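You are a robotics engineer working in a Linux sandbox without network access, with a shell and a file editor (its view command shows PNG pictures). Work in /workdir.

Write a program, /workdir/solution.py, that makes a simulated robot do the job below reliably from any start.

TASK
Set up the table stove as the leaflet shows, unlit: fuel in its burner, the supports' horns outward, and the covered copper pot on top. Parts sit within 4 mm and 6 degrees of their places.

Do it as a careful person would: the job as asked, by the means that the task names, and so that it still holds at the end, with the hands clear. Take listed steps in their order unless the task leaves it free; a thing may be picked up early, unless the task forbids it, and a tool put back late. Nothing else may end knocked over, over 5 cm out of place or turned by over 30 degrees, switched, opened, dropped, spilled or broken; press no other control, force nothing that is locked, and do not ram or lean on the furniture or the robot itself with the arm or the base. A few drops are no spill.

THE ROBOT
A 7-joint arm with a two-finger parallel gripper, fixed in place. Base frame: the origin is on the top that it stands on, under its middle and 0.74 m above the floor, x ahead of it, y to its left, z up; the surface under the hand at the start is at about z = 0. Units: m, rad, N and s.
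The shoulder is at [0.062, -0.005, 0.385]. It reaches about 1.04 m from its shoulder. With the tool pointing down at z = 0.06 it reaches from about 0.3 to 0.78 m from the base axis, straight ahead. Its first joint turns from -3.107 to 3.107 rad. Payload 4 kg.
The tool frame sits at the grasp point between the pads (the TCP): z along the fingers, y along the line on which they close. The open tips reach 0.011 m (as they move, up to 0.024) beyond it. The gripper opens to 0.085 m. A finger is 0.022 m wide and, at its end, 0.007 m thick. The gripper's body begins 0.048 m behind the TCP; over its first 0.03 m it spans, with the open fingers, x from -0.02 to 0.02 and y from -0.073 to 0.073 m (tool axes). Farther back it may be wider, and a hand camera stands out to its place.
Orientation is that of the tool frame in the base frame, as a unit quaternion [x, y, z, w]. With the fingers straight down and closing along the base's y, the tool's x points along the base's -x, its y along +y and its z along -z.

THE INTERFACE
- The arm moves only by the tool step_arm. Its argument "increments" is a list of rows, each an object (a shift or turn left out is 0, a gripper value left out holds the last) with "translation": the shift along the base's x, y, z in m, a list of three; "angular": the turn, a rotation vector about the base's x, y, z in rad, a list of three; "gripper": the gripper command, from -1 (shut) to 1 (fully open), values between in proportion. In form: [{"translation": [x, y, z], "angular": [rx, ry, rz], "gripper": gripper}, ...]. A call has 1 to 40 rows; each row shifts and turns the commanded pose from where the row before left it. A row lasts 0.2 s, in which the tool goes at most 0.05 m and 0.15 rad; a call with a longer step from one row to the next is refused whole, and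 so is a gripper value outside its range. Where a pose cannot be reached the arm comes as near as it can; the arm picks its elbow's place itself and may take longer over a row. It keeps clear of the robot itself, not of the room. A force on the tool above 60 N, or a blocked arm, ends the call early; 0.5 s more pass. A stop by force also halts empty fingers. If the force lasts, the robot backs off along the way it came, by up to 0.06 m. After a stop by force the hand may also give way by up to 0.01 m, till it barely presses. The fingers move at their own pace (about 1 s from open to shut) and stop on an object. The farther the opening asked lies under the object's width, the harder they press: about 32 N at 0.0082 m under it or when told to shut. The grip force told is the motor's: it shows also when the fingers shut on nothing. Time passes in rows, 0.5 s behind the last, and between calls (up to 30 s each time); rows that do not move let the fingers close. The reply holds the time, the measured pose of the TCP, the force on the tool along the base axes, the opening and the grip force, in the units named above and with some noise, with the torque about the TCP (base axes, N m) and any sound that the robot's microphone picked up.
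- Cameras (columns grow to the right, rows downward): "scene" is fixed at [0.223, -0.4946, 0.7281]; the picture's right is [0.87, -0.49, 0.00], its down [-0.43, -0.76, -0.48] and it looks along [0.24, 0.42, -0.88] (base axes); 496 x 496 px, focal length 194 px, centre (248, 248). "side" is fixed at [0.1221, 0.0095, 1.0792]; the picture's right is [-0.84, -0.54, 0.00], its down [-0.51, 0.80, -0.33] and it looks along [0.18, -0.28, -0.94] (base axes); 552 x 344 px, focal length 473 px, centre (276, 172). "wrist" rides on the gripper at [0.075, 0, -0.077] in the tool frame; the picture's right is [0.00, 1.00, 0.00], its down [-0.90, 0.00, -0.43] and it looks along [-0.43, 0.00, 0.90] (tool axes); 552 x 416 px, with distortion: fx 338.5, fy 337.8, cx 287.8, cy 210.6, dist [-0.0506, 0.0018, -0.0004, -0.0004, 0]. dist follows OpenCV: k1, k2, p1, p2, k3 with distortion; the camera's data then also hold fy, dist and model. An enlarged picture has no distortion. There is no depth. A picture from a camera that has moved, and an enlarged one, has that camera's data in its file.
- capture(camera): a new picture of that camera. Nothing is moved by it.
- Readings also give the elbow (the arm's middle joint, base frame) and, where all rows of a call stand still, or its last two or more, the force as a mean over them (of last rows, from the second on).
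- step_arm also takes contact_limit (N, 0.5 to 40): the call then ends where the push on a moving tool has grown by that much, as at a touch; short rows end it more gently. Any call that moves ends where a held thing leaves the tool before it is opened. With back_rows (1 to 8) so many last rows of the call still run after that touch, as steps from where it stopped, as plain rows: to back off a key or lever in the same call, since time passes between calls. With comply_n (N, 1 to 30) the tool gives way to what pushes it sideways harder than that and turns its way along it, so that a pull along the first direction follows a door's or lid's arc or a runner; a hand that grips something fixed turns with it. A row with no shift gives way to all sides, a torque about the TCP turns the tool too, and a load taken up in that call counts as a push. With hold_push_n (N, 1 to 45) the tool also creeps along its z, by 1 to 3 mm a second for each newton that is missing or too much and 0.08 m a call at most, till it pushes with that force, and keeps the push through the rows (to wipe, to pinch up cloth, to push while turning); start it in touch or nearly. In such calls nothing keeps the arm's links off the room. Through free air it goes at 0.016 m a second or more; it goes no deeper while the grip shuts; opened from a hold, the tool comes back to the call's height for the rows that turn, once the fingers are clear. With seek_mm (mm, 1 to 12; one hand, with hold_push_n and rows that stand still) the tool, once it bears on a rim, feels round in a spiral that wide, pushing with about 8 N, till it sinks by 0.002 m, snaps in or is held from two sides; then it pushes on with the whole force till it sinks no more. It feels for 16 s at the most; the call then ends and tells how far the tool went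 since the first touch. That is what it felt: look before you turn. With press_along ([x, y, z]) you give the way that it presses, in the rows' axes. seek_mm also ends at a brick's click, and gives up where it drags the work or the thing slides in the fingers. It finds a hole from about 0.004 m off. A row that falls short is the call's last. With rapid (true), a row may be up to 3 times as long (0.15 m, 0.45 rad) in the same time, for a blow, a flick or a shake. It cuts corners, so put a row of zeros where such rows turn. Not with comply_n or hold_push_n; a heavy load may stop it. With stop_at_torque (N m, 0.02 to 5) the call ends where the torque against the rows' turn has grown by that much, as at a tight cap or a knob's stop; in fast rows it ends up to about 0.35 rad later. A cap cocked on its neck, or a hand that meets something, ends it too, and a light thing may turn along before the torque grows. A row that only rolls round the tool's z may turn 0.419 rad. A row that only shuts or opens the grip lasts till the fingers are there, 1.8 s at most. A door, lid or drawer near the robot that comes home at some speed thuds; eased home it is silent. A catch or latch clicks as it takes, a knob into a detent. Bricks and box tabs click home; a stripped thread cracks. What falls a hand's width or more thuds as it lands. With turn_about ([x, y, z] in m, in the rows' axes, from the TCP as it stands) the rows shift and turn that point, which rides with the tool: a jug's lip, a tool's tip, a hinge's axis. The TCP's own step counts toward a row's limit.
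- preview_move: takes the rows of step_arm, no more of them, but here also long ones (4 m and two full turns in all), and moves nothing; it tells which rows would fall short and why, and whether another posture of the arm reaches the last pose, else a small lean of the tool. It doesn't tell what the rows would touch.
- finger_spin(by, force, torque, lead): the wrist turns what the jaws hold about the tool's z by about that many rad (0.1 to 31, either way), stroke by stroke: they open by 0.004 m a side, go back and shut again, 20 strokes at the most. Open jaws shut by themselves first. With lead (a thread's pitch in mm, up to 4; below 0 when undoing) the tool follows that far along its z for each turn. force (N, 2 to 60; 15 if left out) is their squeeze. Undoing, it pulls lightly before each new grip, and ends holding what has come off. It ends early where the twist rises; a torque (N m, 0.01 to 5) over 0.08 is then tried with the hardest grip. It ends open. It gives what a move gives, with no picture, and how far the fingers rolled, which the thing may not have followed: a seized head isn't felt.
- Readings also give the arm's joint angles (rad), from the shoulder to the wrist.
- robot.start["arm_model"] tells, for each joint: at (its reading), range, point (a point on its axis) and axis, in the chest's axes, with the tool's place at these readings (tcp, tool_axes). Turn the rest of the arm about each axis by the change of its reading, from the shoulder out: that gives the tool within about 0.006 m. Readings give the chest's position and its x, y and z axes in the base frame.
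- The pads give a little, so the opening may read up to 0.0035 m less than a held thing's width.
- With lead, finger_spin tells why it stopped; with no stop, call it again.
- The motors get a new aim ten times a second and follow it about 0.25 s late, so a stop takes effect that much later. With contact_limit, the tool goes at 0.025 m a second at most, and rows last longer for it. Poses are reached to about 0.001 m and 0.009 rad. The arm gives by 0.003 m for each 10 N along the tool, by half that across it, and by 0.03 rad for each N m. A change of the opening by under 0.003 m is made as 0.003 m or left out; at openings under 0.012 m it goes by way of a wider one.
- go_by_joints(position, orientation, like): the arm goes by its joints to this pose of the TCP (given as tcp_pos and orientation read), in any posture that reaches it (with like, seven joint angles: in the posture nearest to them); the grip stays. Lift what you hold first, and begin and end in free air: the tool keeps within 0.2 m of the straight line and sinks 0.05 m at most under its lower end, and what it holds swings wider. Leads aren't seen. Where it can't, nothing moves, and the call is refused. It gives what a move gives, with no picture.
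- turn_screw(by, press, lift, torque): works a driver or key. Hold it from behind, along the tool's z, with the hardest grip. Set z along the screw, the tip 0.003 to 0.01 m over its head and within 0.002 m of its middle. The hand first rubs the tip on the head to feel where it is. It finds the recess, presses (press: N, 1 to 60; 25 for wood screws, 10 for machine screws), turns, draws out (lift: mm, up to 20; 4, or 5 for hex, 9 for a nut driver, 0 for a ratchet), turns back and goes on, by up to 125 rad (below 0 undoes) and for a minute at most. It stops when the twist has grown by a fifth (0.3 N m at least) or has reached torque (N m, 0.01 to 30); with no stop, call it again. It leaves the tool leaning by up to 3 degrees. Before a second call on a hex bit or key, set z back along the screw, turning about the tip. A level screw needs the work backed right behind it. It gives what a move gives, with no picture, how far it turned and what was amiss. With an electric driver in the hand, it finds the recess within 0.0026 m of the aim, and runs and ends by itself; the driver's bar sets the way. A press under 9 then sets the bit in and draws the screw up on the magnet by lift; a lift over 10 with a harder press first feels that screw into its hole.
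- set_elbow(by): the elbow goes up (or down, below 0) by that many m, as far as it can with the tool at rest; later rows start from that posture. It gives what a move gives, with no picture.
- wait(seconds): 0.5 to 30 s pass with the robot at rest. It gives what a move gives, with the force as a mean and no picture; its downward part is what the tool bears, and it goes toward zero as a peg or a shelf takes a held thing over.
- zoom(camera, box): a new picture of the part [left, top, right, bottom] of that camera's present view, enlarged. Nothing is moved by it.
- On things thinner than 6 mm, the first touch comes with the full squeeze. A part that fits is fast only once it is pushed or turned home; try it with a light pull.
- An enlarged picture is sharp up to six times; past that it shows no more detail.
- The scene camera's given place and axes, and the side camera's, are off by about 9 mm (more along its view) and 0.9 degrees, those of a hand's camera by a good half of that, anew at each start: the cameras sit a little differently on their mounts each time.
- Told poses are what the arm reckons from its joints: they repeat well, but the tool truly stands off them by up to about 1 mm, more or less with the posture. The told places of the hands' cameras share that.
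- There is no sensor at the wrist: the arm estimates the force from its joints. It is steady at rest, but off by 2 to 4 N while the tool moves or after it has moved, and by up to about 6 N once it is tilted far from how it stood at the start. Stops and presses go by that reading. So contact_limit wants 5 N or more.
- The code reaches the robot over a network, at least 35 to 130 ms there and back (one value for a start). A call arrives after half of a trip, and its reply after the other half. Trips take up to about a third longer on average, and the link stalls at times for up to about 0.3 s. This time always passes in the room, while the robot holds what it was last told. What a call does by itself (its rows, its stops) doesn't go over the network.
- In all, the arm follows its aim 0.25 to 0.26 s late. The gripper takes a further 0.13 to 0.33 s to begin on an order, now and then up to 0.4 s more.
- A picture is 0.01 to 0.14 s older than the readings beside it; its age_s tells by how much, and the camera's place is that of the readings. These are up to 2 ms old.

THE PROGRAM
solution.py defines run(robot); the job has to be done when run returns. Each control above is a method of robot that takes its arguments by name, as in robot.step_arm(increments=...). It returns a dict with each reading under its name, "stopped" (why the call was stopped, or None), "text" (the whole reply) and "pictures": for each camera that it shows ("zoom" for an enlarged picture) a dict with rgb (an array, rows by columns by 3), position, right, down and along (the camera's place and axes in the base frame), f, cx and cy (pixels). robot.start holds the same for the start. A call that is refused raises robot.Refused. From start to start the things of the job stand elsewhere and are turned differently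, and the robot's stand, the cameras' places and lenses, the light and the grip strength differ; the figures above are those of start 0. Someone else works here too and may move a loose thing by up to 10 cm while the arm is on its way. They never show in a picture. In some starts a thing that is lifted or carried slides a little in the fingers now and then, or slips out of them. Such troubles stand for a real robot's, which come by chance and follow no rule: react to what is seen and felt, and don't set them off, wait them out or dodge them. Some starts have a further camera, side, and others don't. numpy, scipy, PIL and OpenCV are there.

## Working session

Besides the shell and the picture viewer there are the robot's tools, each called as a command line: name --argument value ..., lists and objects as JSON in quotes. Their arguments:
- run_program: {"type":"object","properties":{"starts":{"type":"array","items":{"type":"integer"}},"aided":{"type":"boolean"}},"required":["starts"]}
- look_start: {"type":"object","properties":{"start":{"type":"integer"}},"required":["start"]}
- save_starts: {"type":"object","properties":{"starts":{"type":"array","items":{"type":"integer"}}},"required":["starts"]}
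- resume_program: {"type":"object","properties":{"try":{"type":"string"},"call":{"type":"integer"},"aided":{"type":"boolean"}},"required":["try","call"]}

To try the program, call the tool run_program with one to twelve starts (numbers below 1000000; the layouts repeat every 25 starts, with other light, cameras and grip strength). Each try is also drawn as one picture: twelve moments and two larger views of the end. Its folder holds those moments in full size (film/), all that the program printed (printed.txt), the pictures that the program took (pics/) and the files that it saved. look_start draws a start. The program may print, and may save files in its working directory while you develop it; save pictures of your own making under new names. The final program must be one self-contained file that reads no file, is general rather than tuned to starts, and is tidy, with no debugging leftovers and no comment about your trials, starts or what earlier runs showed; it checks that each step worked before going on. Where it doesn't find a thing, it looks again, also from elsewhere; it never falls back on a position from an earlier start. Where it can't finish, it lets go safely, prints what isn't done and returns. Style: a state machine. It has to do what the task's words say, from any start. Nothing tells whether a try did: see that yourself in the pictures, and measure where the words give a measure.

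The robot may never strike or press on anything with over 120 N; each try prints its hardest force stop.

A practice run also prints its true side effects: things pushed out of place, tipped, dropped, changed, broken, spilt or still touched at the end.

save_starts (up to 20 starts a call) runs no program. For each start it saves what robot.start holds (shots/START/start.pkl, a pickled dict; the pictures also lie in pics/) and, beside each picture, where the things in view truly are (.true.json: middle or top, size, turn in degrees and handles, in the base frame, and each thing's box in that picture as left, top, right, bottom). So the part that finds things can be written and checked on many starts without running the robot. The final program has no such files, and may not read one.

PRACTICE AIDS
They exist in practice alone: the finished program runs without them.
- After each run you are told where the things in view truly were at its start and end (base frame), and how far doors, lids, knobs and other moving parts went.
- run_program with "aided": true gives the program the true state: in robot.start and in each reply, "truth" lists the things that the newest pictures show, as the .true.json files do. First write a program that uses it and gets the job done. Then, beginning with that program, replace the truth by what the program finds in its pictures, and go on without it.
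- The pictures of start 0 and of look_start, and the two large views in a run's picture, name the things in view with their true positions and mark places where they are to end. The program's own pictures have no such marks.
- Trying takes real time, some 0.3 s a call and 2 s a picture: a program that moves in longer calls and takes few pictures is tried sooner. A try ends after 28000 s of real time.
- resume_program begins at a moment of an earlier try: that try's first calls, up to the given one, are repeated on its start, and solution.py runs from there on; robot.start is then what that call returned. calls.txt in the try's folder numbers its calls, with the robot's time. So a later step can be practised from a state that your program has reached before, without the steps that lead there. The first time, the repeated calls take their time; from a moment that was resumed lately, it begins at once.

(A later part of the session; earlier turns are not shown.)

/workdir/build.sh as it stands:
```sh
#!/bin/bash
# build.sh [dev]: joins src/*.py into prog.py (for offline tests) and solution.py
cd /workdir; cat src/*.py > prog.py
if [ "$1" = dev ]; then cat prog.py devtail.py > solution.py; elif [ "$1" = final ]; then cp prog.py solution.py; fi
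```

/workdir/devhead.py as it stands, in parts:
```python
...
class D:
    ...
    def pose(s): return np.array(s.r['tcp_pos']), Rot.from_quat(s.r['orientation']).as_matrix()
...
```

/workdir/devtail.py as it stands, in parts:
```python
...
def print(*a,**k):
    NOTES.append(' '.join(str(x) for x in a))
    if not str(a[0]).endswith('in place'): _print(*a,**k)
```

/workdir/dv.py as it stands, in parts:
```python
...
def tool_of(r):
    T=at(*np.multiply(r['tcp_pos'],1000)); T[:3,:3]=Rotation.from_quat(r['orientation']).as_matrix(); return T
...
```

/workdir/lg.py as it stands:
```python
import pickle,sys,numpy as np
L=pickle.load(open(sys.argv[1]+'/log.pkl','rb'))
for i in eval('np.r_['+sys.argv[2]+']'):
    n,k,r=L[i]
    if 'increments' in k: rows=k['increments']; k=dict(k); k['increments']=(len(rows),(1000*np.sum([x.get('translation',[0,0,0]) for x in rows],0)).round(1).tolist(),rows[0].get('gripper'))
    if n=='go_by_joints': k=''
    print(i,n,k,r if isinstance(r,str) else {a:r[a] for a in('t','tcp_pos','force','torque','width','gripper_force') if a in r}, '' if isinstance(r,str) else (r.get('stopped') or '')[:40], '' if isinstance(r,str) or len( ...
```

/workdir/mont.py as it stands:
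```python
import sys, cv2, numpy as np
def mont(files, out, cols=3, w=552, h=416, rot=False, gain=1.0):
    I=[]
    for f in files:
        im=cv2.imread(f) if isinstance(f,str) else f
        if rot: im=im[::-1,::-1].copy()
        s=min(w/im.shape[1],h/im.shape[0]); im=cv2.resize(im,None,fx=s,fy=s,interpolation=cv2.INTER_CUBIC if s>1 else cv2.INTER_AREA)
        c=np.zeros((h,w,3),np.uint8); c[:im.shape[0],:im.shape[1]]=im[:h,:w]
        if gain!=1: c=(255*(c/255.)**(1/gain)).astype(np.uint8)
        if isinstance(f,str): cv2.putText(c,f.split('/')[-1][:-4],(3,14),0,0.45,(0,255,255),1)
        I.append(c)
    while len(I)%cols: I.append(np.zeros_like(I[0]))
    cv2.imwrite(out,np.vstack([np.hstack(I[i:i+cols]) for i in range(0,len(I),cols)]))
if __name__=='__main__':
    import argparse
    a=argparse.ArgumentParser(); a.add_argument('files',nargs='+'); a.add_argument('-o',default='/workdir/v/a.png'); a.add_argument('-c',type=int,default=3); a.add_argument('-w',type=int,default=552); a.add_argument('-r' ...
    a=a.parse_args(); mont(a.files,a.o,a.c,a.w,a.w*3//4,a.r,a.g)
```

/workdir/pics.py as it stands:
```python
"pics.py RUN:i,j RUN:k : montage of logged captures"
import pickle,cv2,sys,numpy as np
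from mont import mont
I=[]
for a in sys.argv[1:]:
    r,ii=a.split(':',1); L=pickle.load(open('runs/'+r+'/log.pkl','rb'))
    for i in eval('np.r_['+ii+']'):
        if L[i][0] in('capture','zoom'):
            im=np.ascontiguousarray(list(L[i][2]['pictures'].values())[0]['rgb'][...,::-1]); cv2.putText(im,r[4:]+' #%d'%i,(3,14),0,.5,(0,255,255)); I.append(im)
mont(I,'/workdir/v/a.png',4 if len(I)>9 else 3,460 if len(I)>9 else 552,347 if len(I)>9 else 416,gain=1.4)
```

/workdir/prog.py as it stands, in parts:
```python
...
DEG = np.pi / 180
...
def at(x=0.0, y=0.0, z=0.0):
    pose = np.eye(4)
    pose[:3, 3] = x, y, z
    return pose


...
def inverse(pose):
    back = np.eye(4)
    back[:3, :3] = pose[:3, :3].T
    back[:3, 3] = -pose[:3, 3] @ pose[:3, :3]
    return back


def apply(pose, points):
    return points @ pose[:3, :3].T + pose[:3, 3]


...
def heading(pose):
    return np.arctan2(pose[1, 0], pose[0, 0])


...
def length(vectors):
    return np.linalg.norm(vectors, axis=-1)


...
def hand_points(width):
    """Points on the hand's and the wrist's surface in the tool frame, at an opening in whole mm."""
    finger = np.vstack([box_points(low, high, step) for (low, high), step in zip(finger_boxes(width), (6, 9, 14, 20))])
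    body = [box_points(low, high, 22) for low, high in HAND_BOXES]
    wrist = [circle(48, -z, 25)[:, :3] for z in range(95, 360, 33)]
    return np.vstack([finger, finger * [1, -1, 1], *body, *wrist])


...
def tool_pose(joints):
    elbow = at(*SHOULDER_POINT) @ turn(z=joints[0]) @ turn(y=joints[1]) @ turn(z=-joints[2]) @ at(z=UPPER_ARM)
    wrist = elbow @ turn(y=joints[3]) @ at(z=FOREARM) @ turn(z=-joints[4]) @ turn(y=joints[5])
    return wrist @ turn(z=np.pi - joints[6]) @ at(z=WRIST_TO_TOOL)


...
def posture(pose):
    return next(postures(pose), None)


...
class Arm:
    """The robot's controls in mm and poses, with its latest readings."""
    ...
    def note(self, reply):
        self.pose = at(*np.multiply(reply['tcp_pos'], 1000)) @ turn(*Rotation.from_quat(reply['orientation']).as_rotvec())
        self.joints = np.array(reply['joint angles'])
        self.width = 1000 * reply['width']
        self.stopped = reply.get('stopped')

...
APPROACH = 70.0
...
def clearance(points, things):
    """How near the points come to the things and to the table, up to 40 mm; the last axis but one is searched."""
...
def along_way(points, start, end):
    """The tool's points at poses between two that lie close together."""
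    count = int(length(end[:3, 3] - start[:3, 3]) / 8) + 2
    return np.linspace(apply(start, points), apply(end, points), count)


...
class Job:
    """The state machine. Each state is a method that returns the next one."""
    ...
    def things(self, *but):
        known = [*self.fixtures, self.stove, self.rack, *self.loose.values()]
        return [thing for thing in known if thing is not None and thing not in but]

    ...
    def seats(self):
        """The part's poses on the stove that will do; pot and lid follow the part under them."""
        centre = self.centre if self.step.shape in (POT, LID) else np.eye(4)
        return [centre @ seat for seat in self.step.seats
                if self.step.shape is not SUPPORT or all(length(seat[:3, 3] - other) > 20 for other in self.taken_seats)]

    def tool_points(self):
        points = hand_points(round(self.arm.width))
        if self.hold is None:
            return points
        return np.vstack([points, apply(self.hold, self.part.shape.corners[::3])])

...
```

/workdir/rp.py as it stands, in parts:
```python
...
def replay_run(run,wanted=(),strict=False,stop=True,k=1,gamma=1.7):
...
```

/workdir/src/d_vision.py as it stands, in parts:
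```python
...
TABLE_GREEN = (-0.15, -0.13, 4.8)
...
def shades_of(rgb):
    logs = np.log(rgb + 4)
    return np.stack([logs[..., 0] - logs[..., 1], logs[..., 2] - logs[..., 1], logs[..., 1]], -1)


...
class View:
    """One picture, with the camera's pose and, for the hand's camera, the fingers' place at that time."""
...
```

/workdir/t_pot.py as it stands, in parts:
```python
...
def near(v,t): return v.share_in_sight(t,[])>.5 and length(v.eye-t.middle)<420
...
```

```bash
cd /workdir && ./build.sh && cat > t.py <<'E'
from rp import *
job,ims,log=replay_run('runs/013_start6',[279,287],k=1)
print(job.leaflet.pose[:3,3],heading(job.leaflet.pose)/DEG)
for i in range(279,289):
    n,k,r=log[i]; print(i,n,r.get('tcp_pos'),r.get('joint angles'),r.get('force'),r.get('width'), r.get('elbow'))
E
python3 t.py; python3 lg.py runs/013_start6 270:290; ls runs/013_start6 runs/013_start6/film; tail -20 runs/013_start6/printed.txt
```

```text
fuel cup: in place
fuel block: in place
flame spreader: in place
pot support: in place
place: the pot support stops 4 mm short
pot support: in place
pot support: in place
pot support: in place
place: the held thing left the tool; the commanded pose is now the measured one
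pick: stopped in row 4: the held thing left the tool; the commanded pose is now the measured one
trivet ring: in place
copper pot: in place
replay ends: done
[607.08 184.15   0.  ] 43.98416204312693
279 step_arm [0.2679, 0.5113, 0.0394] [1.187, 1.037, 0.007, 1.45, -0.009, 0.66, 1.176] [1.2, -0.3, 0.6] 0.056 [0.201, 0.3341, 0.5992]
280 capture None None None None None
281 step_arm [0.2678, 0.511, 0.0396] [1.178, 1.033, 0.0, 1.461, -0.009, 0.646, 1.182] [1.5, -0.2, 0.5] 0.0296 [0.2029, 0.332, 0.5999]
282 step_arm [0.2681, 0.5109, 0.0746] [1.176, 0.969, -0.005, 1.464, -0.002, 0.707, 1.176] [3.3, -1.9, -1.8] 0.0296 [0.198, 0.318, 0.623]
283 capture None None None None None
284 go_by_joints [0.2683, 0.5109, 0.1623] [1.168, 0.822, -0.021, 1.435, 0.012, 0.881, 1.164] [0.7, -1.5, -0.9] 0.0296 [0.186, 0.2811, 0.6711]
285 go_by_joints [0.4082, 0.2924, 0.202] [0.674, 0.59, -0.031, 1.77, 0.023, 0.784, 0.675] [1.4, -1.1, -0.7] 0.0296 [0.246, 0.1421, 0.7352]
286 go_by_joints [0.3927, 0.0729, 0.2243] [0.222, 0.349, 0.01, 2.122, -0.005, 0.665, 0.227] [1.2, -0.4, 0.2] 0.0296 [0.202, 0.026, 0.7801]
287 capture None None None None None
288 go_by_joints [0.3895, 0.0704, 0.2318] [0.155, 0.286, -0.007, 2.197, -0.087, 0.578, 0.607] [1.3, -2.5, -2.5] 0.0296 [0.1778, 0.013, 0.7889]
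270 step_arm {'increments': (5, [2.4, -14.5, 68.4], None)} {'t': 389.6, 'tcp_pos': [0.4096, -0.0099, 0.2237], 'force': [1.3, -2.0, -1.1], 'torque': [0.18, 0.18, -0.03], 'width': 0.0299, 'gripper_force': 0.1}  
271 capture {'camera': 'wrist'} {}  
272 step_arm {'increments': (1, [0, 0, 0], 0.3176470588235294)} {'t': 391.6, 'tcp_pos': [0.4095, -0.0098, 0.2234], 'force': [1.2, -1.9, -0.9], 'torque': [0.18, 0.17, -0.04], 'width': 0.056, 'gripper_force': 0.0}  
273 go_by_joints  {'t': 393.5, 'tcp_pos': [0.4091, -0.0102, 0.2776], 'force': [1.5, -0.4, 0.3], 'torque': [-0.02, 0.11, -0.02], 'width': 0.056, 'gripper_force': 0.0}  
274 go_by_joints  {'t': 396.0, 'tcp_pos': [0.4454, 0.2423, 0.2765], 'force': [0.9, 0.1, 0.4], 'torque': [-0.14, 0.25, -0.08], 'width': 0.056, 'gripper_force': 0.0}  
275 go_by_joints  {'t': 398.6, 'tcp_pos': [0.2689, 0.5129, 0.2693], 'force': [1.9, -1.1, 0.5], 'torque': [0.1, 0.29, 0.02], 'width': 0.056, 'gripper_force': 0.1}  
276 go_by_joints  {'t': 400.4, 'tcp_pos': [0.2687, 0.5128, 0.1098], 'force': [2.0, -0.9, 0.4], 'torque': [0.09, 0.24, 0.07], 'width': 0.056, 'gripper_force': 0.2}  
277 capture {'camera': 'wrist'} {}  
278 step_arm {'increments': (2, [-1.1, -1.8, -15.1], None)} {'t': 401.6, 'tcp_pos': [0.2677, 0.511, 0.0947], 'force': [0.9, -1.6, -0.3], 'torque': [0.25, 0.18, -0.02], 'width': 0.056, 'gripper_force': 0.1}  
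279 step_arm {'increments': (11, [-0.1, 0.0, -55.0], None), 'contact_limit': 10} {'t': 404.4, 'tcp_pos': [0.2679, 0.5113, 0.0394], 'force': [1.2, -0.3, 0.6], 'torque': [0.01, 0.1, 0.11], 'width': 0.056, 'gripper_force': 0.0}  
280 capture {'camera': 'wrist'} {}  
281 step_arm {'increments': (1, [0, 0, 0], -1.0)} {'t': 406.1, 'tcp_pos': [0.2678, 0.511, 0.0396], 'force': [1.5, -0.2, 0.5], 'torque': [0.02, 0.13, 0.0], 'width': 0.0296, 'gripper_force': 45.5}  
282 step_arm {'increments': (4, [0.0, 0.0, 35.0], None)} {'t': 407.5, 'tcp_pos': [0.2681, 0.5109, 0.0746], 'force': [3.3, -1.9, -1.8], 'torque': [0.21, 0.41, 0.02], 'width': 0.0296, 'gripper_force': 45.0}  
283 capture {'camera': 'wrist'} {}  
284 go_by_joints  {'t': 409.0, 'tcp_pos': [0.2683, 0.5109, 0.1623], 'force': [0.7, -1.5, -0.9], 'torque': [0.18, -0.01, -0.11], 'width': 0.0296, 'gripper_force': 44.8}  
285 go_by_joints  {'t': 411.2, 'tcp_pos': [0.4082, 0.2924, 0.202], 'force': [1.4, -1.1, -0.7], 'torque': [0.13, 0.27, 0.04], 'width': 0.0296, 'gripper_force': 44.8}  
286 go_by_joints  {'t': 413.4, 'tcp_pos': [0.3927, 0.0729, 0.2243], 'force': [1.2, -0.4, 0.2], 'torque': [0.01, 0.2, 0.03], 'width': 0.0296, 'gripper_force': 45.0}  
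287 capture {'camera': 'wrist'} {}  
288 go_by_joints  {'t': 417.5, 'tcp_pos': [0.3895, 0.0704, 0.2318], 'force': [1.3, -2.5, -2.5], 'torque': [0.31, 0.18, -0.03], 'width': 0.0296, 'gripper_force': 45.2}  
289 capture {'camera': 'wrist'} {}  
runs/013_start6:
calls.txt
film
film.png
log.pkl
notes.txt
pics
printed.txt
solution.py

runs/013_start6/film:
00_0s.png
01_33s.png
02_57s.png
03_84s.png
04_102s.png
05_132s.png
06_158s.png
07_200s.png
08_235s.png
09_294s.png
10_348s.png
11_429s.png
mount [-1.4, 5.5, -6.1, -0.4, 0.2, -0.3] found 6 True
place: the pot support stops 4 mm short
#209 go_by_joints stopped: the held thing left the tool; the commanded pose is now the measured one 0.0
place: the held thing left the tool; the commanded pose is now the measured one
#223 step_arm stopped: stopped in row 4: the held thing left the tool; the commanded pose is now the measured one 0.0
pick: stopped in row 4: the held thing left the tool; the commanded pose is now the measured one
The stove is set up.
calls 299 t 428.6 wall 519
```

```bash
cd /workdir && cat > t.py <<'E'
from rp import *
job,ims,log=replay_run('runs/013_start6',[287],k=1)
pts=job.tool_points()
for i in range(283,287):
    r=log[i][2]
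    if 'tcp_pos' in r: print(i,[ (t.shape.name,round(float(clearance(apply(tool_of(r),pts),[t])),1)) for t in job.things()])
E
python3 t.py | tail -3; cat runs/013_start11/printed.txt | head -5; python3 lg.py runs/013_start11 1:24; python3 pics.py 013_start11:1:30
```

```text
284 [('robot stand', 40.0), ('leaflet', 40.0), ('wall', 36.3), ('stove base', 40.0), ('support holder', 40.0)]
285 [('robot stand', 40.0), ('leaflet', -8.3), ('wall', 40.0), ('stove base', 40.0), ('support holder', 40.0)]
286 [('robot stand', 40.0), ('leaflet', 40.0), ('wall', 40.0), ('stove base', 15.9), ('support holder', 40.0)]
mount [0.0, 0.0, 0.0, 0.0, 0.0, 0.0] found 0 False
measure: the stove base is not where it was
mount [0.0, 0.0, 0.0, 0.0, 0.0, 0.0] found 0 False
measure: the stove base is not where it was
mount [0.0, 0.0, 0.0, 0.0, 0.0, 0.0] found 0 False
1 go_by_joints  {'t': 2.8, 'tcp_pos': [0.3409, -0.3601, 0.4951], 'force': [0.7, -0.4, -0.8], 'torque': [0.05, 0.07, -0.18], 'width': 0.0853, 'gripper_force': 0.1}  
2 capture {'camera': 'wrist'} {}  
3 capture {'camera': 'scene'} {}  
4 capture {'camera': 'side'} {}  
5 go_by_joints  {'t': 5.9, 'tcp_pos': [0.4828, -0.1728, 0.4943], 'force': [0.2, -1.3, 1.5], 'torque': [0.22, -0.13, -0.03], 'width': 0.0853, 'gripper_force': 0.1}  
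6 capture {'camera': 'wrist'} {}  
7 go_by_joints  {'t': 8.4, 'tcp_pos': [0.31, -0.3816, 0.4946], 'force': [1.2, -0.6, 2.8], 'torque': [0.21, 0.06, -0.04], 'width': 0.0853, 'gripper_force': 0.0}  
8 capture {'camera': 'wrist'} {}  
9 go_by_joints  {'t': 10.8, 'tcp_pos': [0.0512, -0.4568, 0.4945], 'force': [1.8, -0.7, 2.1], 'torque': [0.16, 0.07, -0.09], 'width': 0.0853, 'gripper_force': 0.1}  
10 capture {'camera': 'wrist'} {}  
11 go_by_joints  {'t': 13.7, 'tcp_pos': [0.3169, -0.4549, 0.1843], 'force': [-0.3, 1.1, 1.9], 'torque': [-0.14, -0.2, 0.03], 'width': 0.0853, 'gripper_force': 0.1}  
12 capture {'camera': 'wrist'} {}  
13 go_by_joints  {'t': 16.6, 'tcp_pos': [0.3503, -0.3524, 0.4954], 'force': [0.2, -0.3, 2.2], 'torque': [0.13, -0.05, -0.12], 'width': 0.0853, 'gripper_force': 0.1}  
14 capture {'camera': 'wrist'} {}  
15 capture {'camera': 'scene'} {}  
16 capture {'camera': 'side'} {}  
17 go_by_joints  {'t': 19.7, 'tcp_pos': [0.4823, -0.1727, 0.4952], 'force': [1.4, 0.4, 3.1], 'torque': [0.15, -0.05, -0.01], 'width': 0.0853, 'gripper_force': 0.0}  
18 capture {'camera': 'wrist'} {}  
19 go_by_joints  {'t': 22.0, 'tcp_pos': [0.3103, -0.3815, 0.4941], 'force': [1.0, -0.4, 3.7], 'torque': [0.14, -0.06, -0.04], 'width': 0.0853, 'gripper_force': 0.0}  
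20 capture {'camera': 'wrist'} {}  
21 go_by_joints  {'t': 24.4, 'tcp_pos': [0.051, -0.4562, 0.4949], 'force': [1.8, 0.2, 0.9], 'torque': [0.01, 0.18, 0.06], 'width': 0.0853, 'gripper_force': 0.1}  
22 capture {'camera': 'wrist'} {}  
23 go_by_joints  {'t': 27.3, 'tcp_pos': [0.3166, -0.4546, 0.1839], 'force': [1.2, -0.5, 2.1], 'torque': [0.03, -0.11, -0.12], 'width': 0.0853, 'gripper_force': 0.1}  
```

View /workdir/v/a.png

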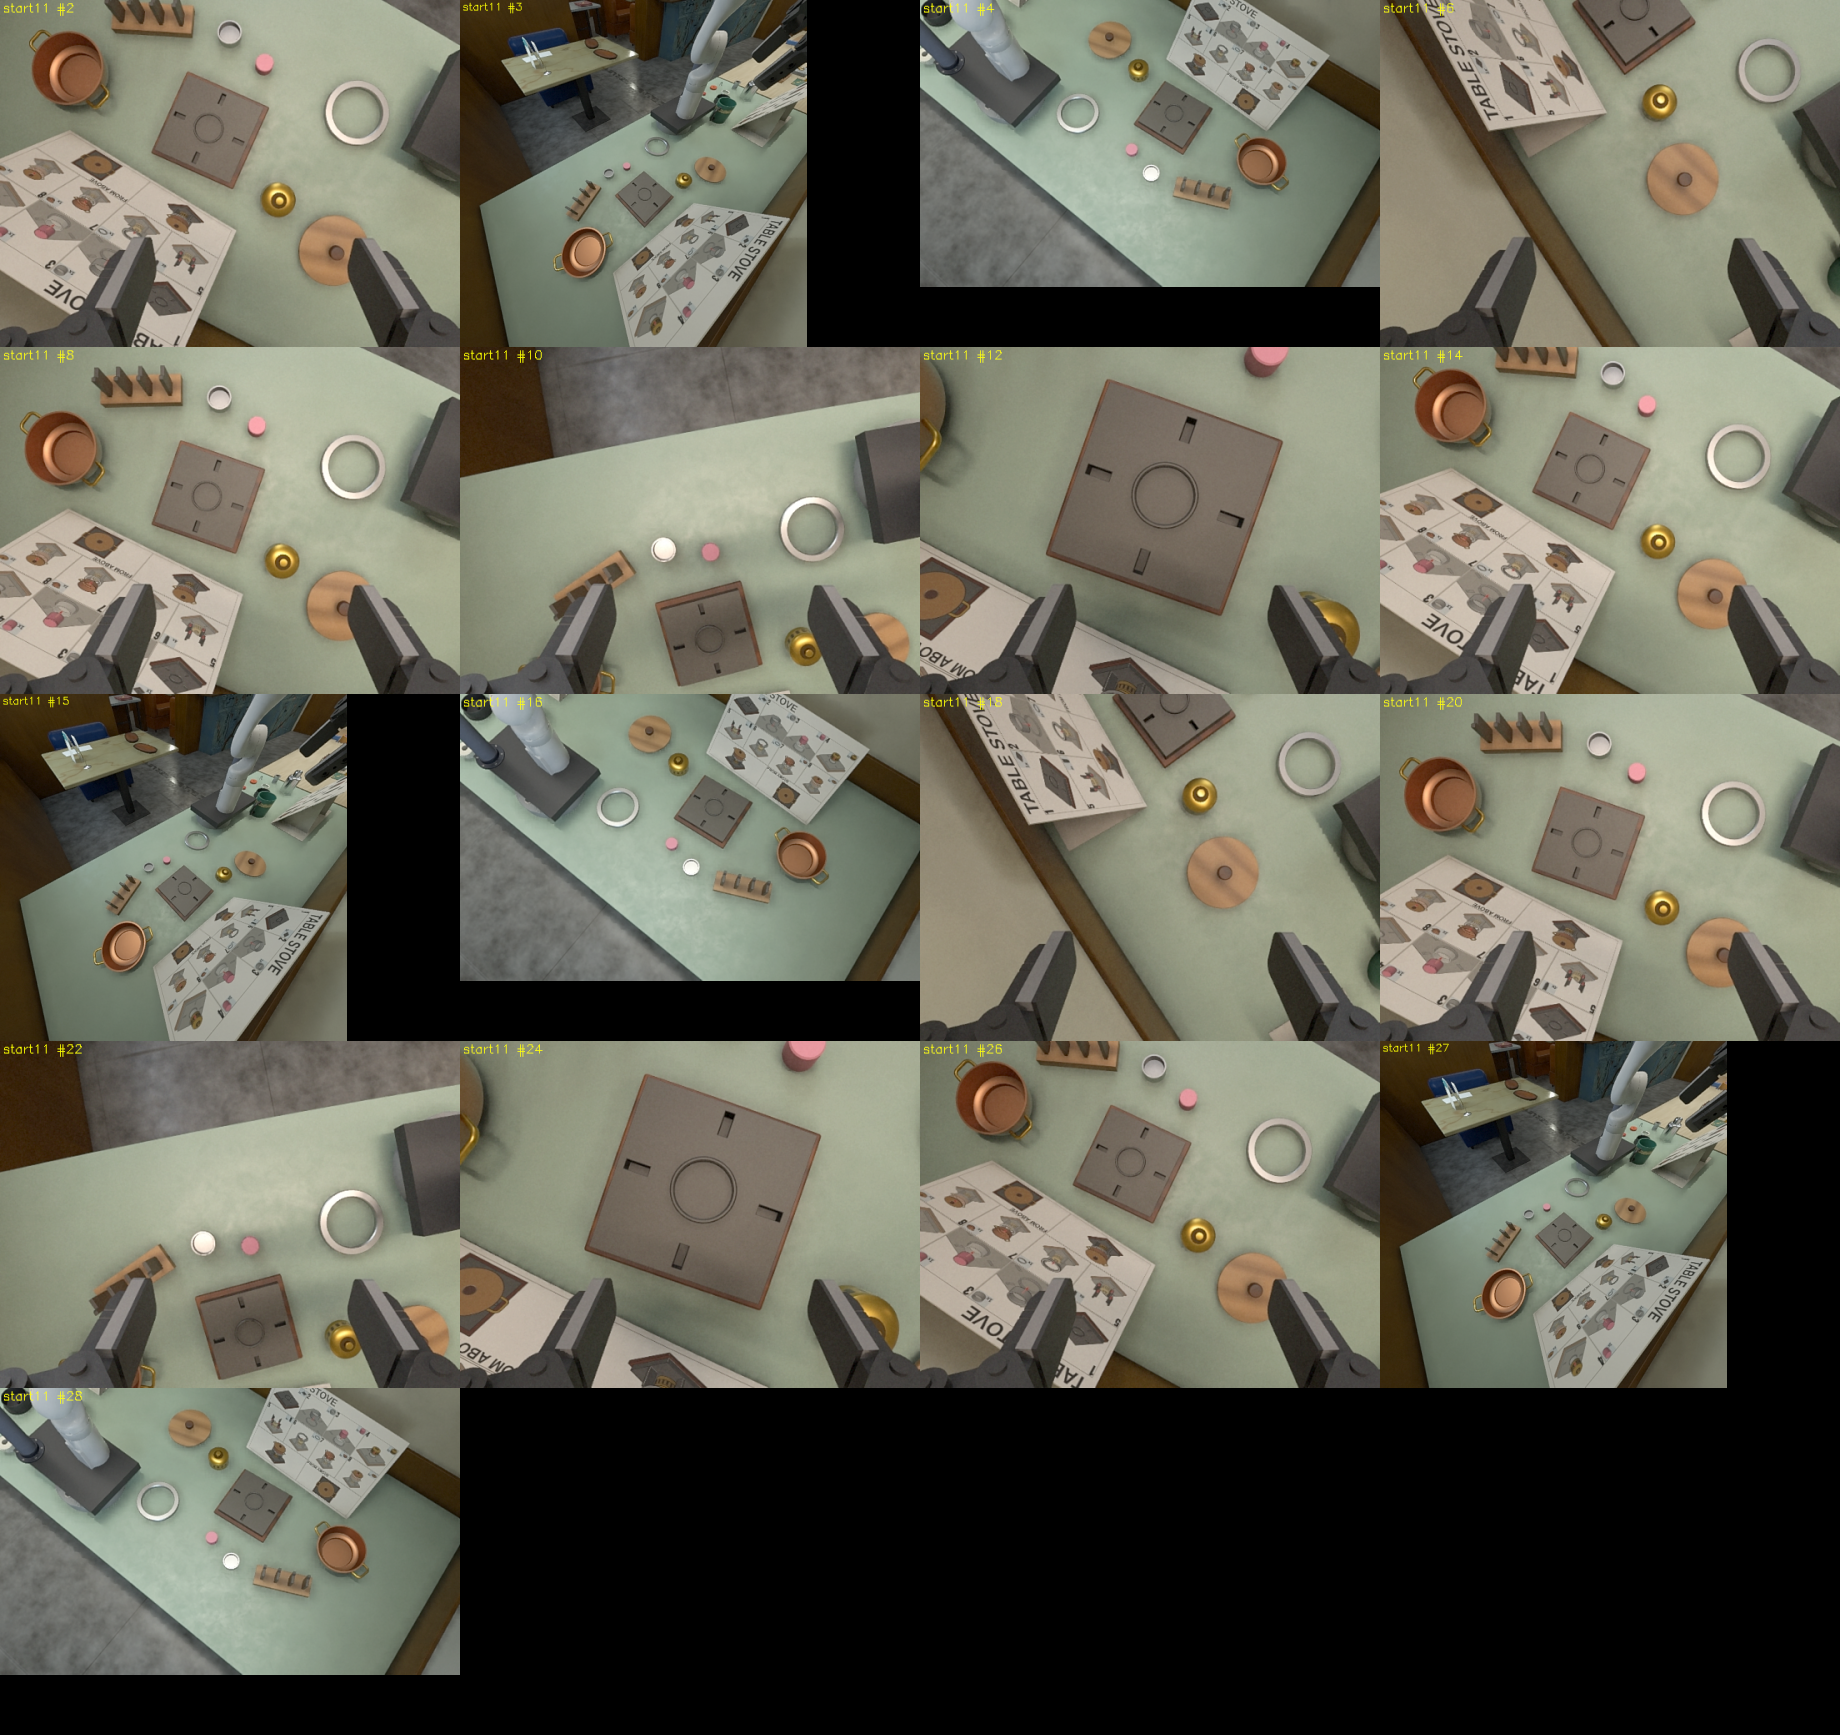

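```bash
cd /workdir && cat > t.py <<'E'
from dv import *
import glob
L=pickle.load(open('runs/013_start11/log.pkl','rb'))
for i in (2,3,4,6,8,12):
    p=list(L[i][2]['pictures'].values())[0]; v=View(p,TABLE_GREEN); print(i,v.table)
p=L[12][2]['pictures']['wrist']; s=shades_of(cv2.blur(p['rgb'].astype(np.float32),(9,9)))
print(s[100,100],s[100,480],s[130,290],s[230,330])
# mode of the greenish pixels in all shots
def mode(rgb):
    sh=shades_of(cv2.blur(rgb.astype(np.float32),(5,5)))[::3,::3].reshape(-1,3)
    sh=sh[sh[:,2]>3.8]
    H,xe,ye=np.histogram2d(sh[:,0],sh[:,1],[np.arange(-.5,.3,.01),np.arange(-.5,.3,.01)])
    H=cv2.GaussianBlur(H,(0,0),2)
    g=(xe[:-1,None]+ye[None,:-1])<-0.12
    i,j=np.unravel_index((H*g).argmax(),H.shape)
    m=np.array([xe[i],ye[j]])+.005; near=length(sh[:,:2]-m)<.05
    return np.r_[np.median(sh[near],0),near.mean()]
for s in range(25):
    st=pickle.load(open(f'shots/{s}/start.pkl','rb'))
    print(s,*[(k,mode(p['rgb']).round(2).tolist()) for k,p in st['pictures'].items()])
E
python3 t.py
```

```text
2 [-0.15 -0.13  4.8 ]
3 [-0.14 -0.19  4.68]
4 [-0.14 -0.17  4.91]
6 [-0.15 -0.13  4.8 ]
8 [-0.15 -0.13  4.8 ]
12 [-0.15 -0.13  4.8 ]
[-0.05 -0.23  4.79] [-0.04 -0.2   5.01] [ 0.13 -0.15  4.43] [ 0.13 -0.16  4.38]
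0 ('scene', [-0.13, -0.14, 4.7, 0.29]) ('wrist', [-0.14, -0.11, 5.12, 0.67]) ('side', [-0.12, -0.15, 4.92, 0.46])
1 ('scene', [-0.12, -0.17, 4.66, 0.32]) ('wrist', [-0.17, -0.1, 5.17, 0.57]) ('side', [-0.17, -0.13, 4.97, 0.56])
2 ('scene', [-0.03, -0.18, 4.72, 0.27]) ('wrist', [-0.17, -0.13, 4.85, 0.72]) ('side', [-0.18, -0.12, 4.78, 0.29])
3 ('scene', [-0.04, -0.16, 4.72, 0.33]) ('wrist', [-0.16, -0.15, 4.74, 0.7]) ('side', [-0.12, -0.17, 4.87, 0.27])
4 ('scene', [-0.05, -0.15, 4.96, 0.31]) ('wrist', [-0.15, -0.15, 4.84, 0.54]) ('side', [-0.14, -0.17, 4.85, 0.56])
5 ('scene', [0.01, -0.18, 4.51, 0.36]) ('wrist', [-0.12, -0.16, 4.72, 0.46]) ('side', [-0.13, -0.13, 4.84, 0.31])
6 ('scene', [-0.05, -0.04, 4.41, 0.36]) ('wrist', [-0.15, -0.12, 4.48, 0.5]) ('side', [-0.12, -0.14, 4.74, 0.3])
7 ('scene', [0.02, -0.19, 4.78, 0.42]) ('wrist', [-0.13, -0.12, 4.86, 0.48]) ('side', [-0.16, -0.1, 4.94, 0.3])
8 ('scene', [0.01, -0.16, 4.7, 0.27]) ('wrist', [-0.12, -0.16, 4.86, 0.42]) ('side', [-0.14, -0.15, 4.87, 0.42])
9 ('scene', [-0.01, -0.15, 4.66, 0.25]) ('wrist', [-0.15, -0.15, 4.75, 0.26]) ('side', [-0.15, -0.13, 4.68, 0.24])
10 ('scene', [-0.12, -0.15, 4.67, 0.43]) ('wrist', [-0.11, -0.15, 4.44, 0.66]) ('side', [-0.18, -0.09, 4.82, 0.39])
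11 ('scene', [-0.14, -0.19, 4.67, 0.37]) ('wrist', [-0.05, -0.22, 4.82, 0.5]) ('side', [-0.14, -0.17, 4.88, 0.42])
12 ('scene', [-0.14, -0.16, 4.8, 0.34]) ('wrist', [-0.14, -0.15, 4.84, 0.64]) ('side', [-0.14, -0.14, 4.84, 0.29])
13 ('scene', [-0.13, -0.17, 4.75, 0.38]) ('wrist', [-0.15, -0.15, 4.83, 0.65]) ('side', [-0.13, -0.16, 4.81, 0.27])
14 ('scene', [-0.1, -0.17, 4.79, 0.42]) ('wrist', [-0.14, -0.13, 4.98, 0.66]) ('side', [-0.08, -0.16, 4.87, 0.31])
15 ('scene', [-0.01, -0.18, 4.75, 0.24]) ('wrist', [-0.15, -0.15, 4.91, 0.56]) ('side', [-0.14, -0.13, 5.13, 0.54])
16 ('scene', [0.0, -0.18, 4.64, 0.29]) ('wrist', [-0.14, -0.17, 4.85, 0.56]) ('side', [-0.12, -0.13, 4.66, 0.32])
17 ('scene', [-0.12, -0.19, 4.88, 0.29]) ('wrist', [-0.12, -0.18, 4.85, 0.48]) ('side', [-0.08, -0.2, 4.89, 0.32])
18 ('scene', [-0.0, -0.19, 4.68, 0.4]) ('wrist', [-0.13, -0.16, 4.83, 0.63]) ('side', [-0.12, -0.2, 4.75, 0.32])
19 ('scene', [-0.04, -0.13, 4.63, 0.21]) ('wrist', [-0.17, -0.13, 4.79, 0.5]) ('side', [-0.11, -0.2, 4.72, 0.53])
20 ('scene', [-0.02, -0.18, 4.69, 0.28]) ('wrist', [-0.14, -0.15, 4.74, 0.62]) ('side', [-0.11, -0.19, 4.74, 0.4])
21 ('scene', [0.02, -0.18, 4.69, 0.23]) ('wrist', [-0.09, -0.16, 4.78, 0.34]) ('side', [-0.14, -0.15, 4.81, 0.41])
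22 ('scene', [-0.02, -0.11, 4.81, 0.29]) ('wrist', [-0.14, -0.15, 4.78, 0.73]) ('side', [-0.12, -0.18, 4.85, 0.58])
23 ('scene', [-0.04, -0.08, 4.48, 0.36]) ('wrist', [-0.13, -0.16, 4.84, 0.46]) ('side', [-0.14, -0.15, 4.79, 0.48])
24 ('scene', [-0.04, -0.17, 4.66, 0.21]) ('wrist', [-0.12, -0.11, 4.86, 0.7]) ('side', [-0.14, -0.13, 4.73, 0.41])
```

```bash
cd /workdir && cat runs/013_start14/notes.txt | head -30; cat > t.py <<'E'
from rp import *
job,ims,log=replay_run('runs/013_start14',[],k=1,stop=False)
print(len(log), job.hold, job.arm.width)
step=job.step
for seat in job.seats():
    pose=job.stove.pose@seat@inverse(job.hold)
    if posture(pose) is None: continue
    above, behind = at(z=step.entry + 30) @ pose, pose @ at(z=-APPROACH)
    print(round(heading(seat)/DEG),posture(above) is not None,posture(behind) is not None,[[round(float(clearance(w,[t]).min()),1) for t in job.things()] for w in (along_way(hand_points(round(step.width)), above, pose), along_way(hand_points(round(step.opening)), behind, pose))])
print([t.shape.name for t in job.things()])
E
python3 t.py | tail -36
```

```text
mount [0.4, -3.1, 7.8, -0.0, -0.2, 0.4] found 6 True
#29 hold [0.1, 0.6, -0.2, 0.2, 0.2, -0.0] q 0.74 w 50.0
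#29 picked fuel cup 0.82 [-0.3, -0.2, 0.0, 0.0, -0.0, 0.0]
#32 hold [0.6, -0.5, 0.1, 0.0, 0.0, 0.0] q 0.70 w 50.0
   stove [0.1, -0.0, 0.5, 0.0, -0.0, 0.0] q 0.90
#34 hold [-0.0, -0.0, 0.0, 0.0, 0.0, 0.0] q 0.67 w 50.0
   stove [0.0, 0.1, 0.6, 0.2, 0.0, 0.0] q 0.89
#36 at [0.0, -0.2, 10.5, -0.4, 0.2, 0.3]
#37 at [0.4, -0.5, -0.3, -0.1, 0.1, 0.3]
fuel cup: in place
#40 check [0.3, -0.2, 0.2, -0.0, 0.1, 0.0] [0.89 0.78]
#50 hold [0.5, 0.7, -0.5, 0.3, -0.4, -0.0] q 0.95 w 36.3
#50 picked fuel block 0.86 [-0.3, 0.3, 0.0, 0.0, -0.0, 0.0]
place: no way to set the fuel block downplace: no way to set the fuel block down
place: no way to set the fuel block down
place: no way to set the fuel block down
place: no way to set the fuel block down
place: no way to set the fuel block down
place: no way to set the fuel block down
place: no way to set the fuel block down
59 [[ 1.   -0.    0.01  0.02]
 [-0.   -1.    0.    0.56]
 [ 0.01 -0.   -1.   38.49]
 [ 0.    0.    0.    1.  ]] 36.3
0 True True [[40.0, 40.0, 40.0, 0.8, 40.0, 40.0, 40.0, 40.0, 40.0], [40.0, 40.0, 40.0, 5.0, 40.0, 40.0, 40.0, 40.0, 40.0]]
15 True True [[40.0, 40.0, 40.0, 0.8, 40.0, 40.0, 40.0, 40.0, 40.0], [40.0, 40.0, 40.0, 5.0, 40.0, 40.0, 40.0, 40.0, 40.0]]
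30 True True [[40.0, 40.0, 40.0, 0.8, 40.0, 40.0, 40.0, 40.0, 40.0], [40.0, 40.0, 40.0, 5.0, 40.0, 40.0, 40.0, 40.0, 40.0]]
45 True True [[40.0, 40.0, 40.0, 0.8, 40.0, 40.0, 40.0, 40.0, 40.0], [40.0, 40.0, 40.0, 4.9, 40.0, 40.0, 40.0, 40.0, 40.0]]
60 True True [[40.0, 40.0, 40.0, 0.8, 40.0, 40.0, 40.0, 40.0, 40.0], [40.0, 40.0, 40.0, 4.9, 40.0, 40.0, 40.0, 40.0, 40.0]]
75 True True [[40.0, 40.0, 40.0, 0.8, 40.0, 40.0, 40.0, 40.0, 40.0], [40.0, 40.0, 40.0, 4.8, 40.0, 40.0, 40.0, 40.0, 40.0]]
90 True True [[40.0, 40.0, 40.0, 0.8, 40.0, 40.0, 40.0, 40.0, 40.0], [40.0, 40.0, 40.0, 4.8, 40.0, 40.0, 40.0, 40.0, 40.0]]
105 True True [[40.0, 40.0, 40.0, 0.8, 40.0, 40.0, 40.0, 40.0, 40.0], [40.0, 40.0, 40.0, 4.8, 40.0, 40.0, 40.0, 40.0, 40.0]]
120 True True [[40.0, 40.0, 40.0, 0.8, 40.0, 40.0, 40.0, 40.0, 40.0], [40.0, 40.0, 40.0, 4.7, 40.0, 40.0, 40.0, 40.0, 40.0]]
135 True True [[40.0, 40.0, 40.0, 0.8, 40.0, 40.0, 40.0, 40.0, 40.0], [40.0, 40.0, 40.0, 4.7, 40.0, 40.0, 40.0, 40.0, 40.0]]
150 True True [[40.0, 40.0, 40.0, 0.8, 40.0, 40.0, 40.0, 40.0, 40.0], [40.0, 40.0, 40.0, 4.7, 40.0, 40.0, 40.0, 40.0, 40.0]]
165 True True [[40.0, 40.0, 40.0, 0.8, 40.0, 40.0, 40.0, 40.0, 40.0], [40.0, 40.0, 40.0, 4.7, 40.0, 40.0, 40.0, 40.0, 40.0]]
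180 True True [[40.0, 40.0, 40.0, 0.8, 40.0, 40.0, 40.0, 40.0, 40.0], [40.0, 40.0, 40.0, 4.7, 40.0, 40.0, 40.0, 40.0, 40.0]]
-165 True True [[40.0, 40.0, 40.0, 0.8, 40.0, 40.0, 40.0, 40.0, 40.0], [40.0, 40.0, 40.0, 4.8, 40.0, 40.0, 40.0, 40.0, 40.0]]
-150 True True [[40.0, 40.0, 40.0, 0.8, 40.0, 40.0, 40.0, 40.0, 40.0], [40.0, 40.0, 40.0, 4.8, 40.0, 40.0, 40.0, 40.0, 40.0]]
-135 True True [[40.0, 40.0, 40.0, 0.8, 40.0, 40.0, 40.0, 40.0, 40.0], [40.0, 40.0, 40.0, 4.8, 40.0, 40.0, 40.0, 40.0, 40.0]]
-120 True True [[40.0, 40.0, 40.0, 0.8, 40.0, 40.0, 40.0, 40.0, 40.0], [40.0, 40.0, 40.0, 4.9, 40.0, 40.0, 40.0, 40.0, 40.0]]
-105 True True [[40.0, 40.0, 40.0, 0.8, 40.0, 40.0, 40.0, 40.0, 40.0], [40.0, 40.0, 40.0, 4.9, 40.0, 40.0, 40.0, 40.0, 40.0]]
-90 True True [[40.0, 40.0, 40.0, 0.8, 40.0, 40.0, 40.0, 40.0, 40.0], [40.0, 40.0, 40.0, 5.0, 40.0, 40.0, 40.0, 40.0, 40.0]]
-75 True True [[40.0, 40.0, 40.0, 0.8, 40.0, 40.0, 40.0, 40.0, 40.0], [40.0, 40.0, 40.0, 5.0, 40.0, 40.0, 40.0, 40.0, 40.0]]
-60 True True [[40.0, 40.0, 40.0, 0.8, 40.0, 40.0, 40.0, 40.0, 40.0], [40.0, 40.0, 40.0, 5.0, 40.0, 40.0, 40.0, 40.0, 40.0]]
-45 True True [[40.0, 40.0, 40.0, 0.8, 40.0, 40.0, 40.0, 40.0, 40.0], [40.0, 40.0, 40.0, 5.0, 40.0, 40.0, 40.0, 40.0, 40.0]]
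-30 True True [[40.0, 40.0, 40.0, 0.8, 40.0, 40.0, 40.0, 40.0, 40.0], [40.0, 40.0, 40.0, 5.0, 40.0, 40.0, 40.0, 40.0, 40.0]]
-15 True True [[40.0, 40.0, 40.0, 0.8, 40.0, 40.0, 40.0, 40.0, 40.0], [40.0, 40.0, 40.0, 5.0, 40.0, 40.0, 40.0, 40.0, 40.0]]
['robot stand', 'leaflet', 'wall', 'stove base', 'support holder', 'copper pot', 'wooden pot lid', 'trivet ring', 'flame spreader']
```

```bash
cd /workdir && cat > t.py <<'E'
from rp import *
import io,contextlib
for run in ('013_start4','013_start22','013_start6'):
    orig=prog.Arm.swing; out=[]
    J={}
    oi=prog.Job.__init__
    def init(s,r): oi(s,r); J['j']=s
    prog.Job.__init__=init
    def swing(s,goal):
        a=s.joints; j=J['j']; pts=j.tool_points(); th=j.things()
        try: orig(s,goal)
        finally:
            W=np.array([apply(tool_pose(q),pts) for q in np.linspace(a,s.joints,25)])
            g=[(float(clearance(W,[t])[3:-3].min()),t.shape.name) for t in th]
            if min(g)[0]<8: out.append((j.step.shape.name,j.hold is not None,s.pose[:3,3].round(),min(g)))
    prog.Arm.swing=swing
    with contextlib.redirect_stdout(io.StringIO()): replay_run('runs/'+run,[],stop=False)
    prog.Arm.swing=orig; prog.Job.__init__=oi
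    print(run,*out,sep='\n')
E
python3 t.py; python3 lg.py runs/013_start4 203:210; python3 lg.py runs/013_start6 205:210,221:224; grep -n "left the tool" runs/013_start22/notes.txt; 
```

```text
013_start4
('trivet ring', True, array([101., 312., 151.]), (-12.100000000002922, 'robot stand'))
013_start22
013_start6
('trivet ring', True, array([167., 316.,  63.]), (-7.963665862523101, 'robot stand'))
('trivet ring', True, array([180., 339., 125.]), (-5.0379147540790825, 'robot stand'))
('copper pot', True, array([406.,   6., 194.]), (6.090297712078616, 'stove base'))
('wooden pot lid', True, array([408., 292., 202.]), (-7.073413990862444, 'leaflet'))
203 step_arm {'increments': (1, [0, 0, 0], -1.0)} {'t': 311.9, 'tcp_pos': [0.1012, 0.3129, 0.028], 'force': [0.0, -0.3, 1.7], 'torque': [0.23, 0.1, 0.14], 'width': 0.0177, 'gripper_force': 39.1}  
204 step_arm {'increments': (4, [0.0, 0.0, 35.0], None)} {'t': 313.3, 'tcp_pos': [0.1016, 0.3123, 0.0628], 'force': [0.0, 0.7, -2.5], 'torque': [-0.03, 0.16, 0.02], 'width': 0.0177, 'gripper_force': 38.5}  
205 capture {'camera': 'wrist'} {}  
206 go_by_joints  {'t': 316.0, 'tcp_pos': [0.1014, 0.3124, 0.1508], 'force': [-1.2, 0.0, -2.1], 'torque': [0.04, -0.11, 0.06], 'width': 0.0156, 'gripper_force': 39.0}  
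207 go_by_joints  {'t': 317.7, 'tcp_pos': [0.2391, 0.3843, 0.1561], 'force': [-2.5, -0.7, -1.6], 'torque': [0.16, -0.36, 0.04], 'width': 0.0156, 'gripper_force': 38.9}  
208 go_by_joints  {'t': 319.7, 'tcp_pos': [0.4103, 0.3868, 0.1616], 'force': [-2.0, 0.9, -1.7], 'torque': [-0.12, -0.27, -0.06], 'width': 0.0156, 'gripper_force': 38.6}  
209 capture {'camera': 'wrist'} {}  
205 capture {'camera': 'wrist'} {}  
206 step_arm {'increments': (1, [0, 0, 0], -1.0)} {'t': 288.9, 'tcp_pos': [0.1665, 0.3155, 0.0285], 'force': [2.1, -2.4, 0.8], 'torque': [0.43, 0.32, 0.05], 'width': 0.0177, 'gripper_force': 44.5}  
207 step_arm {'increments': (4, [0.0, 0.0, 35.0], None)} {'t': 290.2, 'tcp_pos': [0.1675, 0.316, 0.0644], 'force': [1.6, -0.9, 0.5], 'torque': [0.11, 0.14, -0.15], 'width': 0.0183, 'gripper_force': 0.0}  
208 capture {'camera': 'wrist'} {}  
209 go_by_joints  {'t': 293.7, 'tcp_pos': [0.1668, 0.3156, 0.0633], 'force': [1.7, -1.1, 0.4], 'torque': [0.07, 0.22, 0.0], 'width': 0.0, 'gripper_force': 35.2} the held thing left the tool; the comman 
221 capture {'camera': 'wrist'} {}  
222 step_arm {'increments': (1, [0, 0, 0], -1.0)} {'t': 318.3, 'tcp_pos': [0.1701, 0.3149, 0.0287], 'force': [0.2, -0.1, 2.1], 'torque': [-0.09, 0.07, -0.01], 'width': 0.0177, 'gripper_force': 45.4}  
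223 step_arm {'increments': (4, [0.0, 0.0, 35.0], None)} {'t': 319.8, 'tcp_pos': [0.1702, 0.315, 0.0643], 'force': [2.1, -1.9, -0.6], 'torque': [0.32, 0.24, 0.03], 'width': 0.0, 'gripper_force': 25.1} stopped in row 4: the held thing left th 
97:#238 go_by_joints stopped: the held thing left the tool; the commanded pose is now the measured one 0.0
98:place: the held thing left the tool; the commanded pose is now the measured one
```

```bash
cd /workdir && python3 pics.py 013_start6:200:226 013_start4:195:210 && cat runs/013_start6/calls.txt | sed -n 205,210p | cut -c1-300; python3 lg.py runs/013_start6 207,209 t
```

```text
205 287.4 s capture
206 288.9 s step_arm
207 290.2 s step_arm
208 290.4 s capture
209 293.7 s go_by_joints
210 295.3 s step_arm
207 step_arm {'increments': (4, [0.0, 0.0, 35.0], None)} {'t': 290.2, 'tcp_pos': [0.1675, 0.316, 0.0644], 'force': [1.6, -0.9, 0.5], 'torque': [0.11, 0.14, -0.15], 'width': 0.0183, 'gripper_force': 0.0}  t: 290.2
tcp_pos: [0.1675, 0.316, 0.0644]
orientation: [0.496, 0.864, -0.041, 0.077]
force: [1.6, -0.9, 0.5]
torque: [0.11, 0.14, -0.15]
width: 0.0183
gripper_force: 0.0
joint angles: [1.377, 0.805, 0.033, 2.124, 0.293, 0.351, 0.464]
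elbow: [0.1242, 0.2959, 0.6769]
joints allow a turn about the tool's z of: [3.491, -3.491]
chest position: [-0.0001, -0.0003, 0.3848]
chest axes: [[1.0, 0.0, 0.0], [0.0, 1.0, 0.0], [0.0, 0.0, 1.0]]
209 go_by_joints  {'t': 293.7, 'tcp_pos': [0.1668, 0.3156, 0.0633], 'force': [1.7, -1.1, 0.4], 'torque': [0.07, 0.22, 0.0], 'width': 0.0, 'gripper_force': 35.2} the held thing left the tool; the comman t: 293.7
tcp_pos: [0.1668, 0.3156, 0.0633]
orientation: [0.496, 0.864, -0.041, 0.077]
force: [1.7, -1.1, 0.4]
torque: [0.07, 0.22, 0.0]
width: 0.0
gripper_force: 35.2
joint angles: [1.377, 0.806, 0.033, 2.124, 0.293, 0.349, 0.464]
elbow: [0.1241, 0.2969, 0.676]
chest position: [-0.0001, -0.0003, 0.3848]
chest axes: [[1.0, 0.0, 0.0], [0.0, 1.0, 0.0], [0.0, 0.0, 1.0]]
stopped: the held thing left the tool; the commanded pose is now the measured one
```

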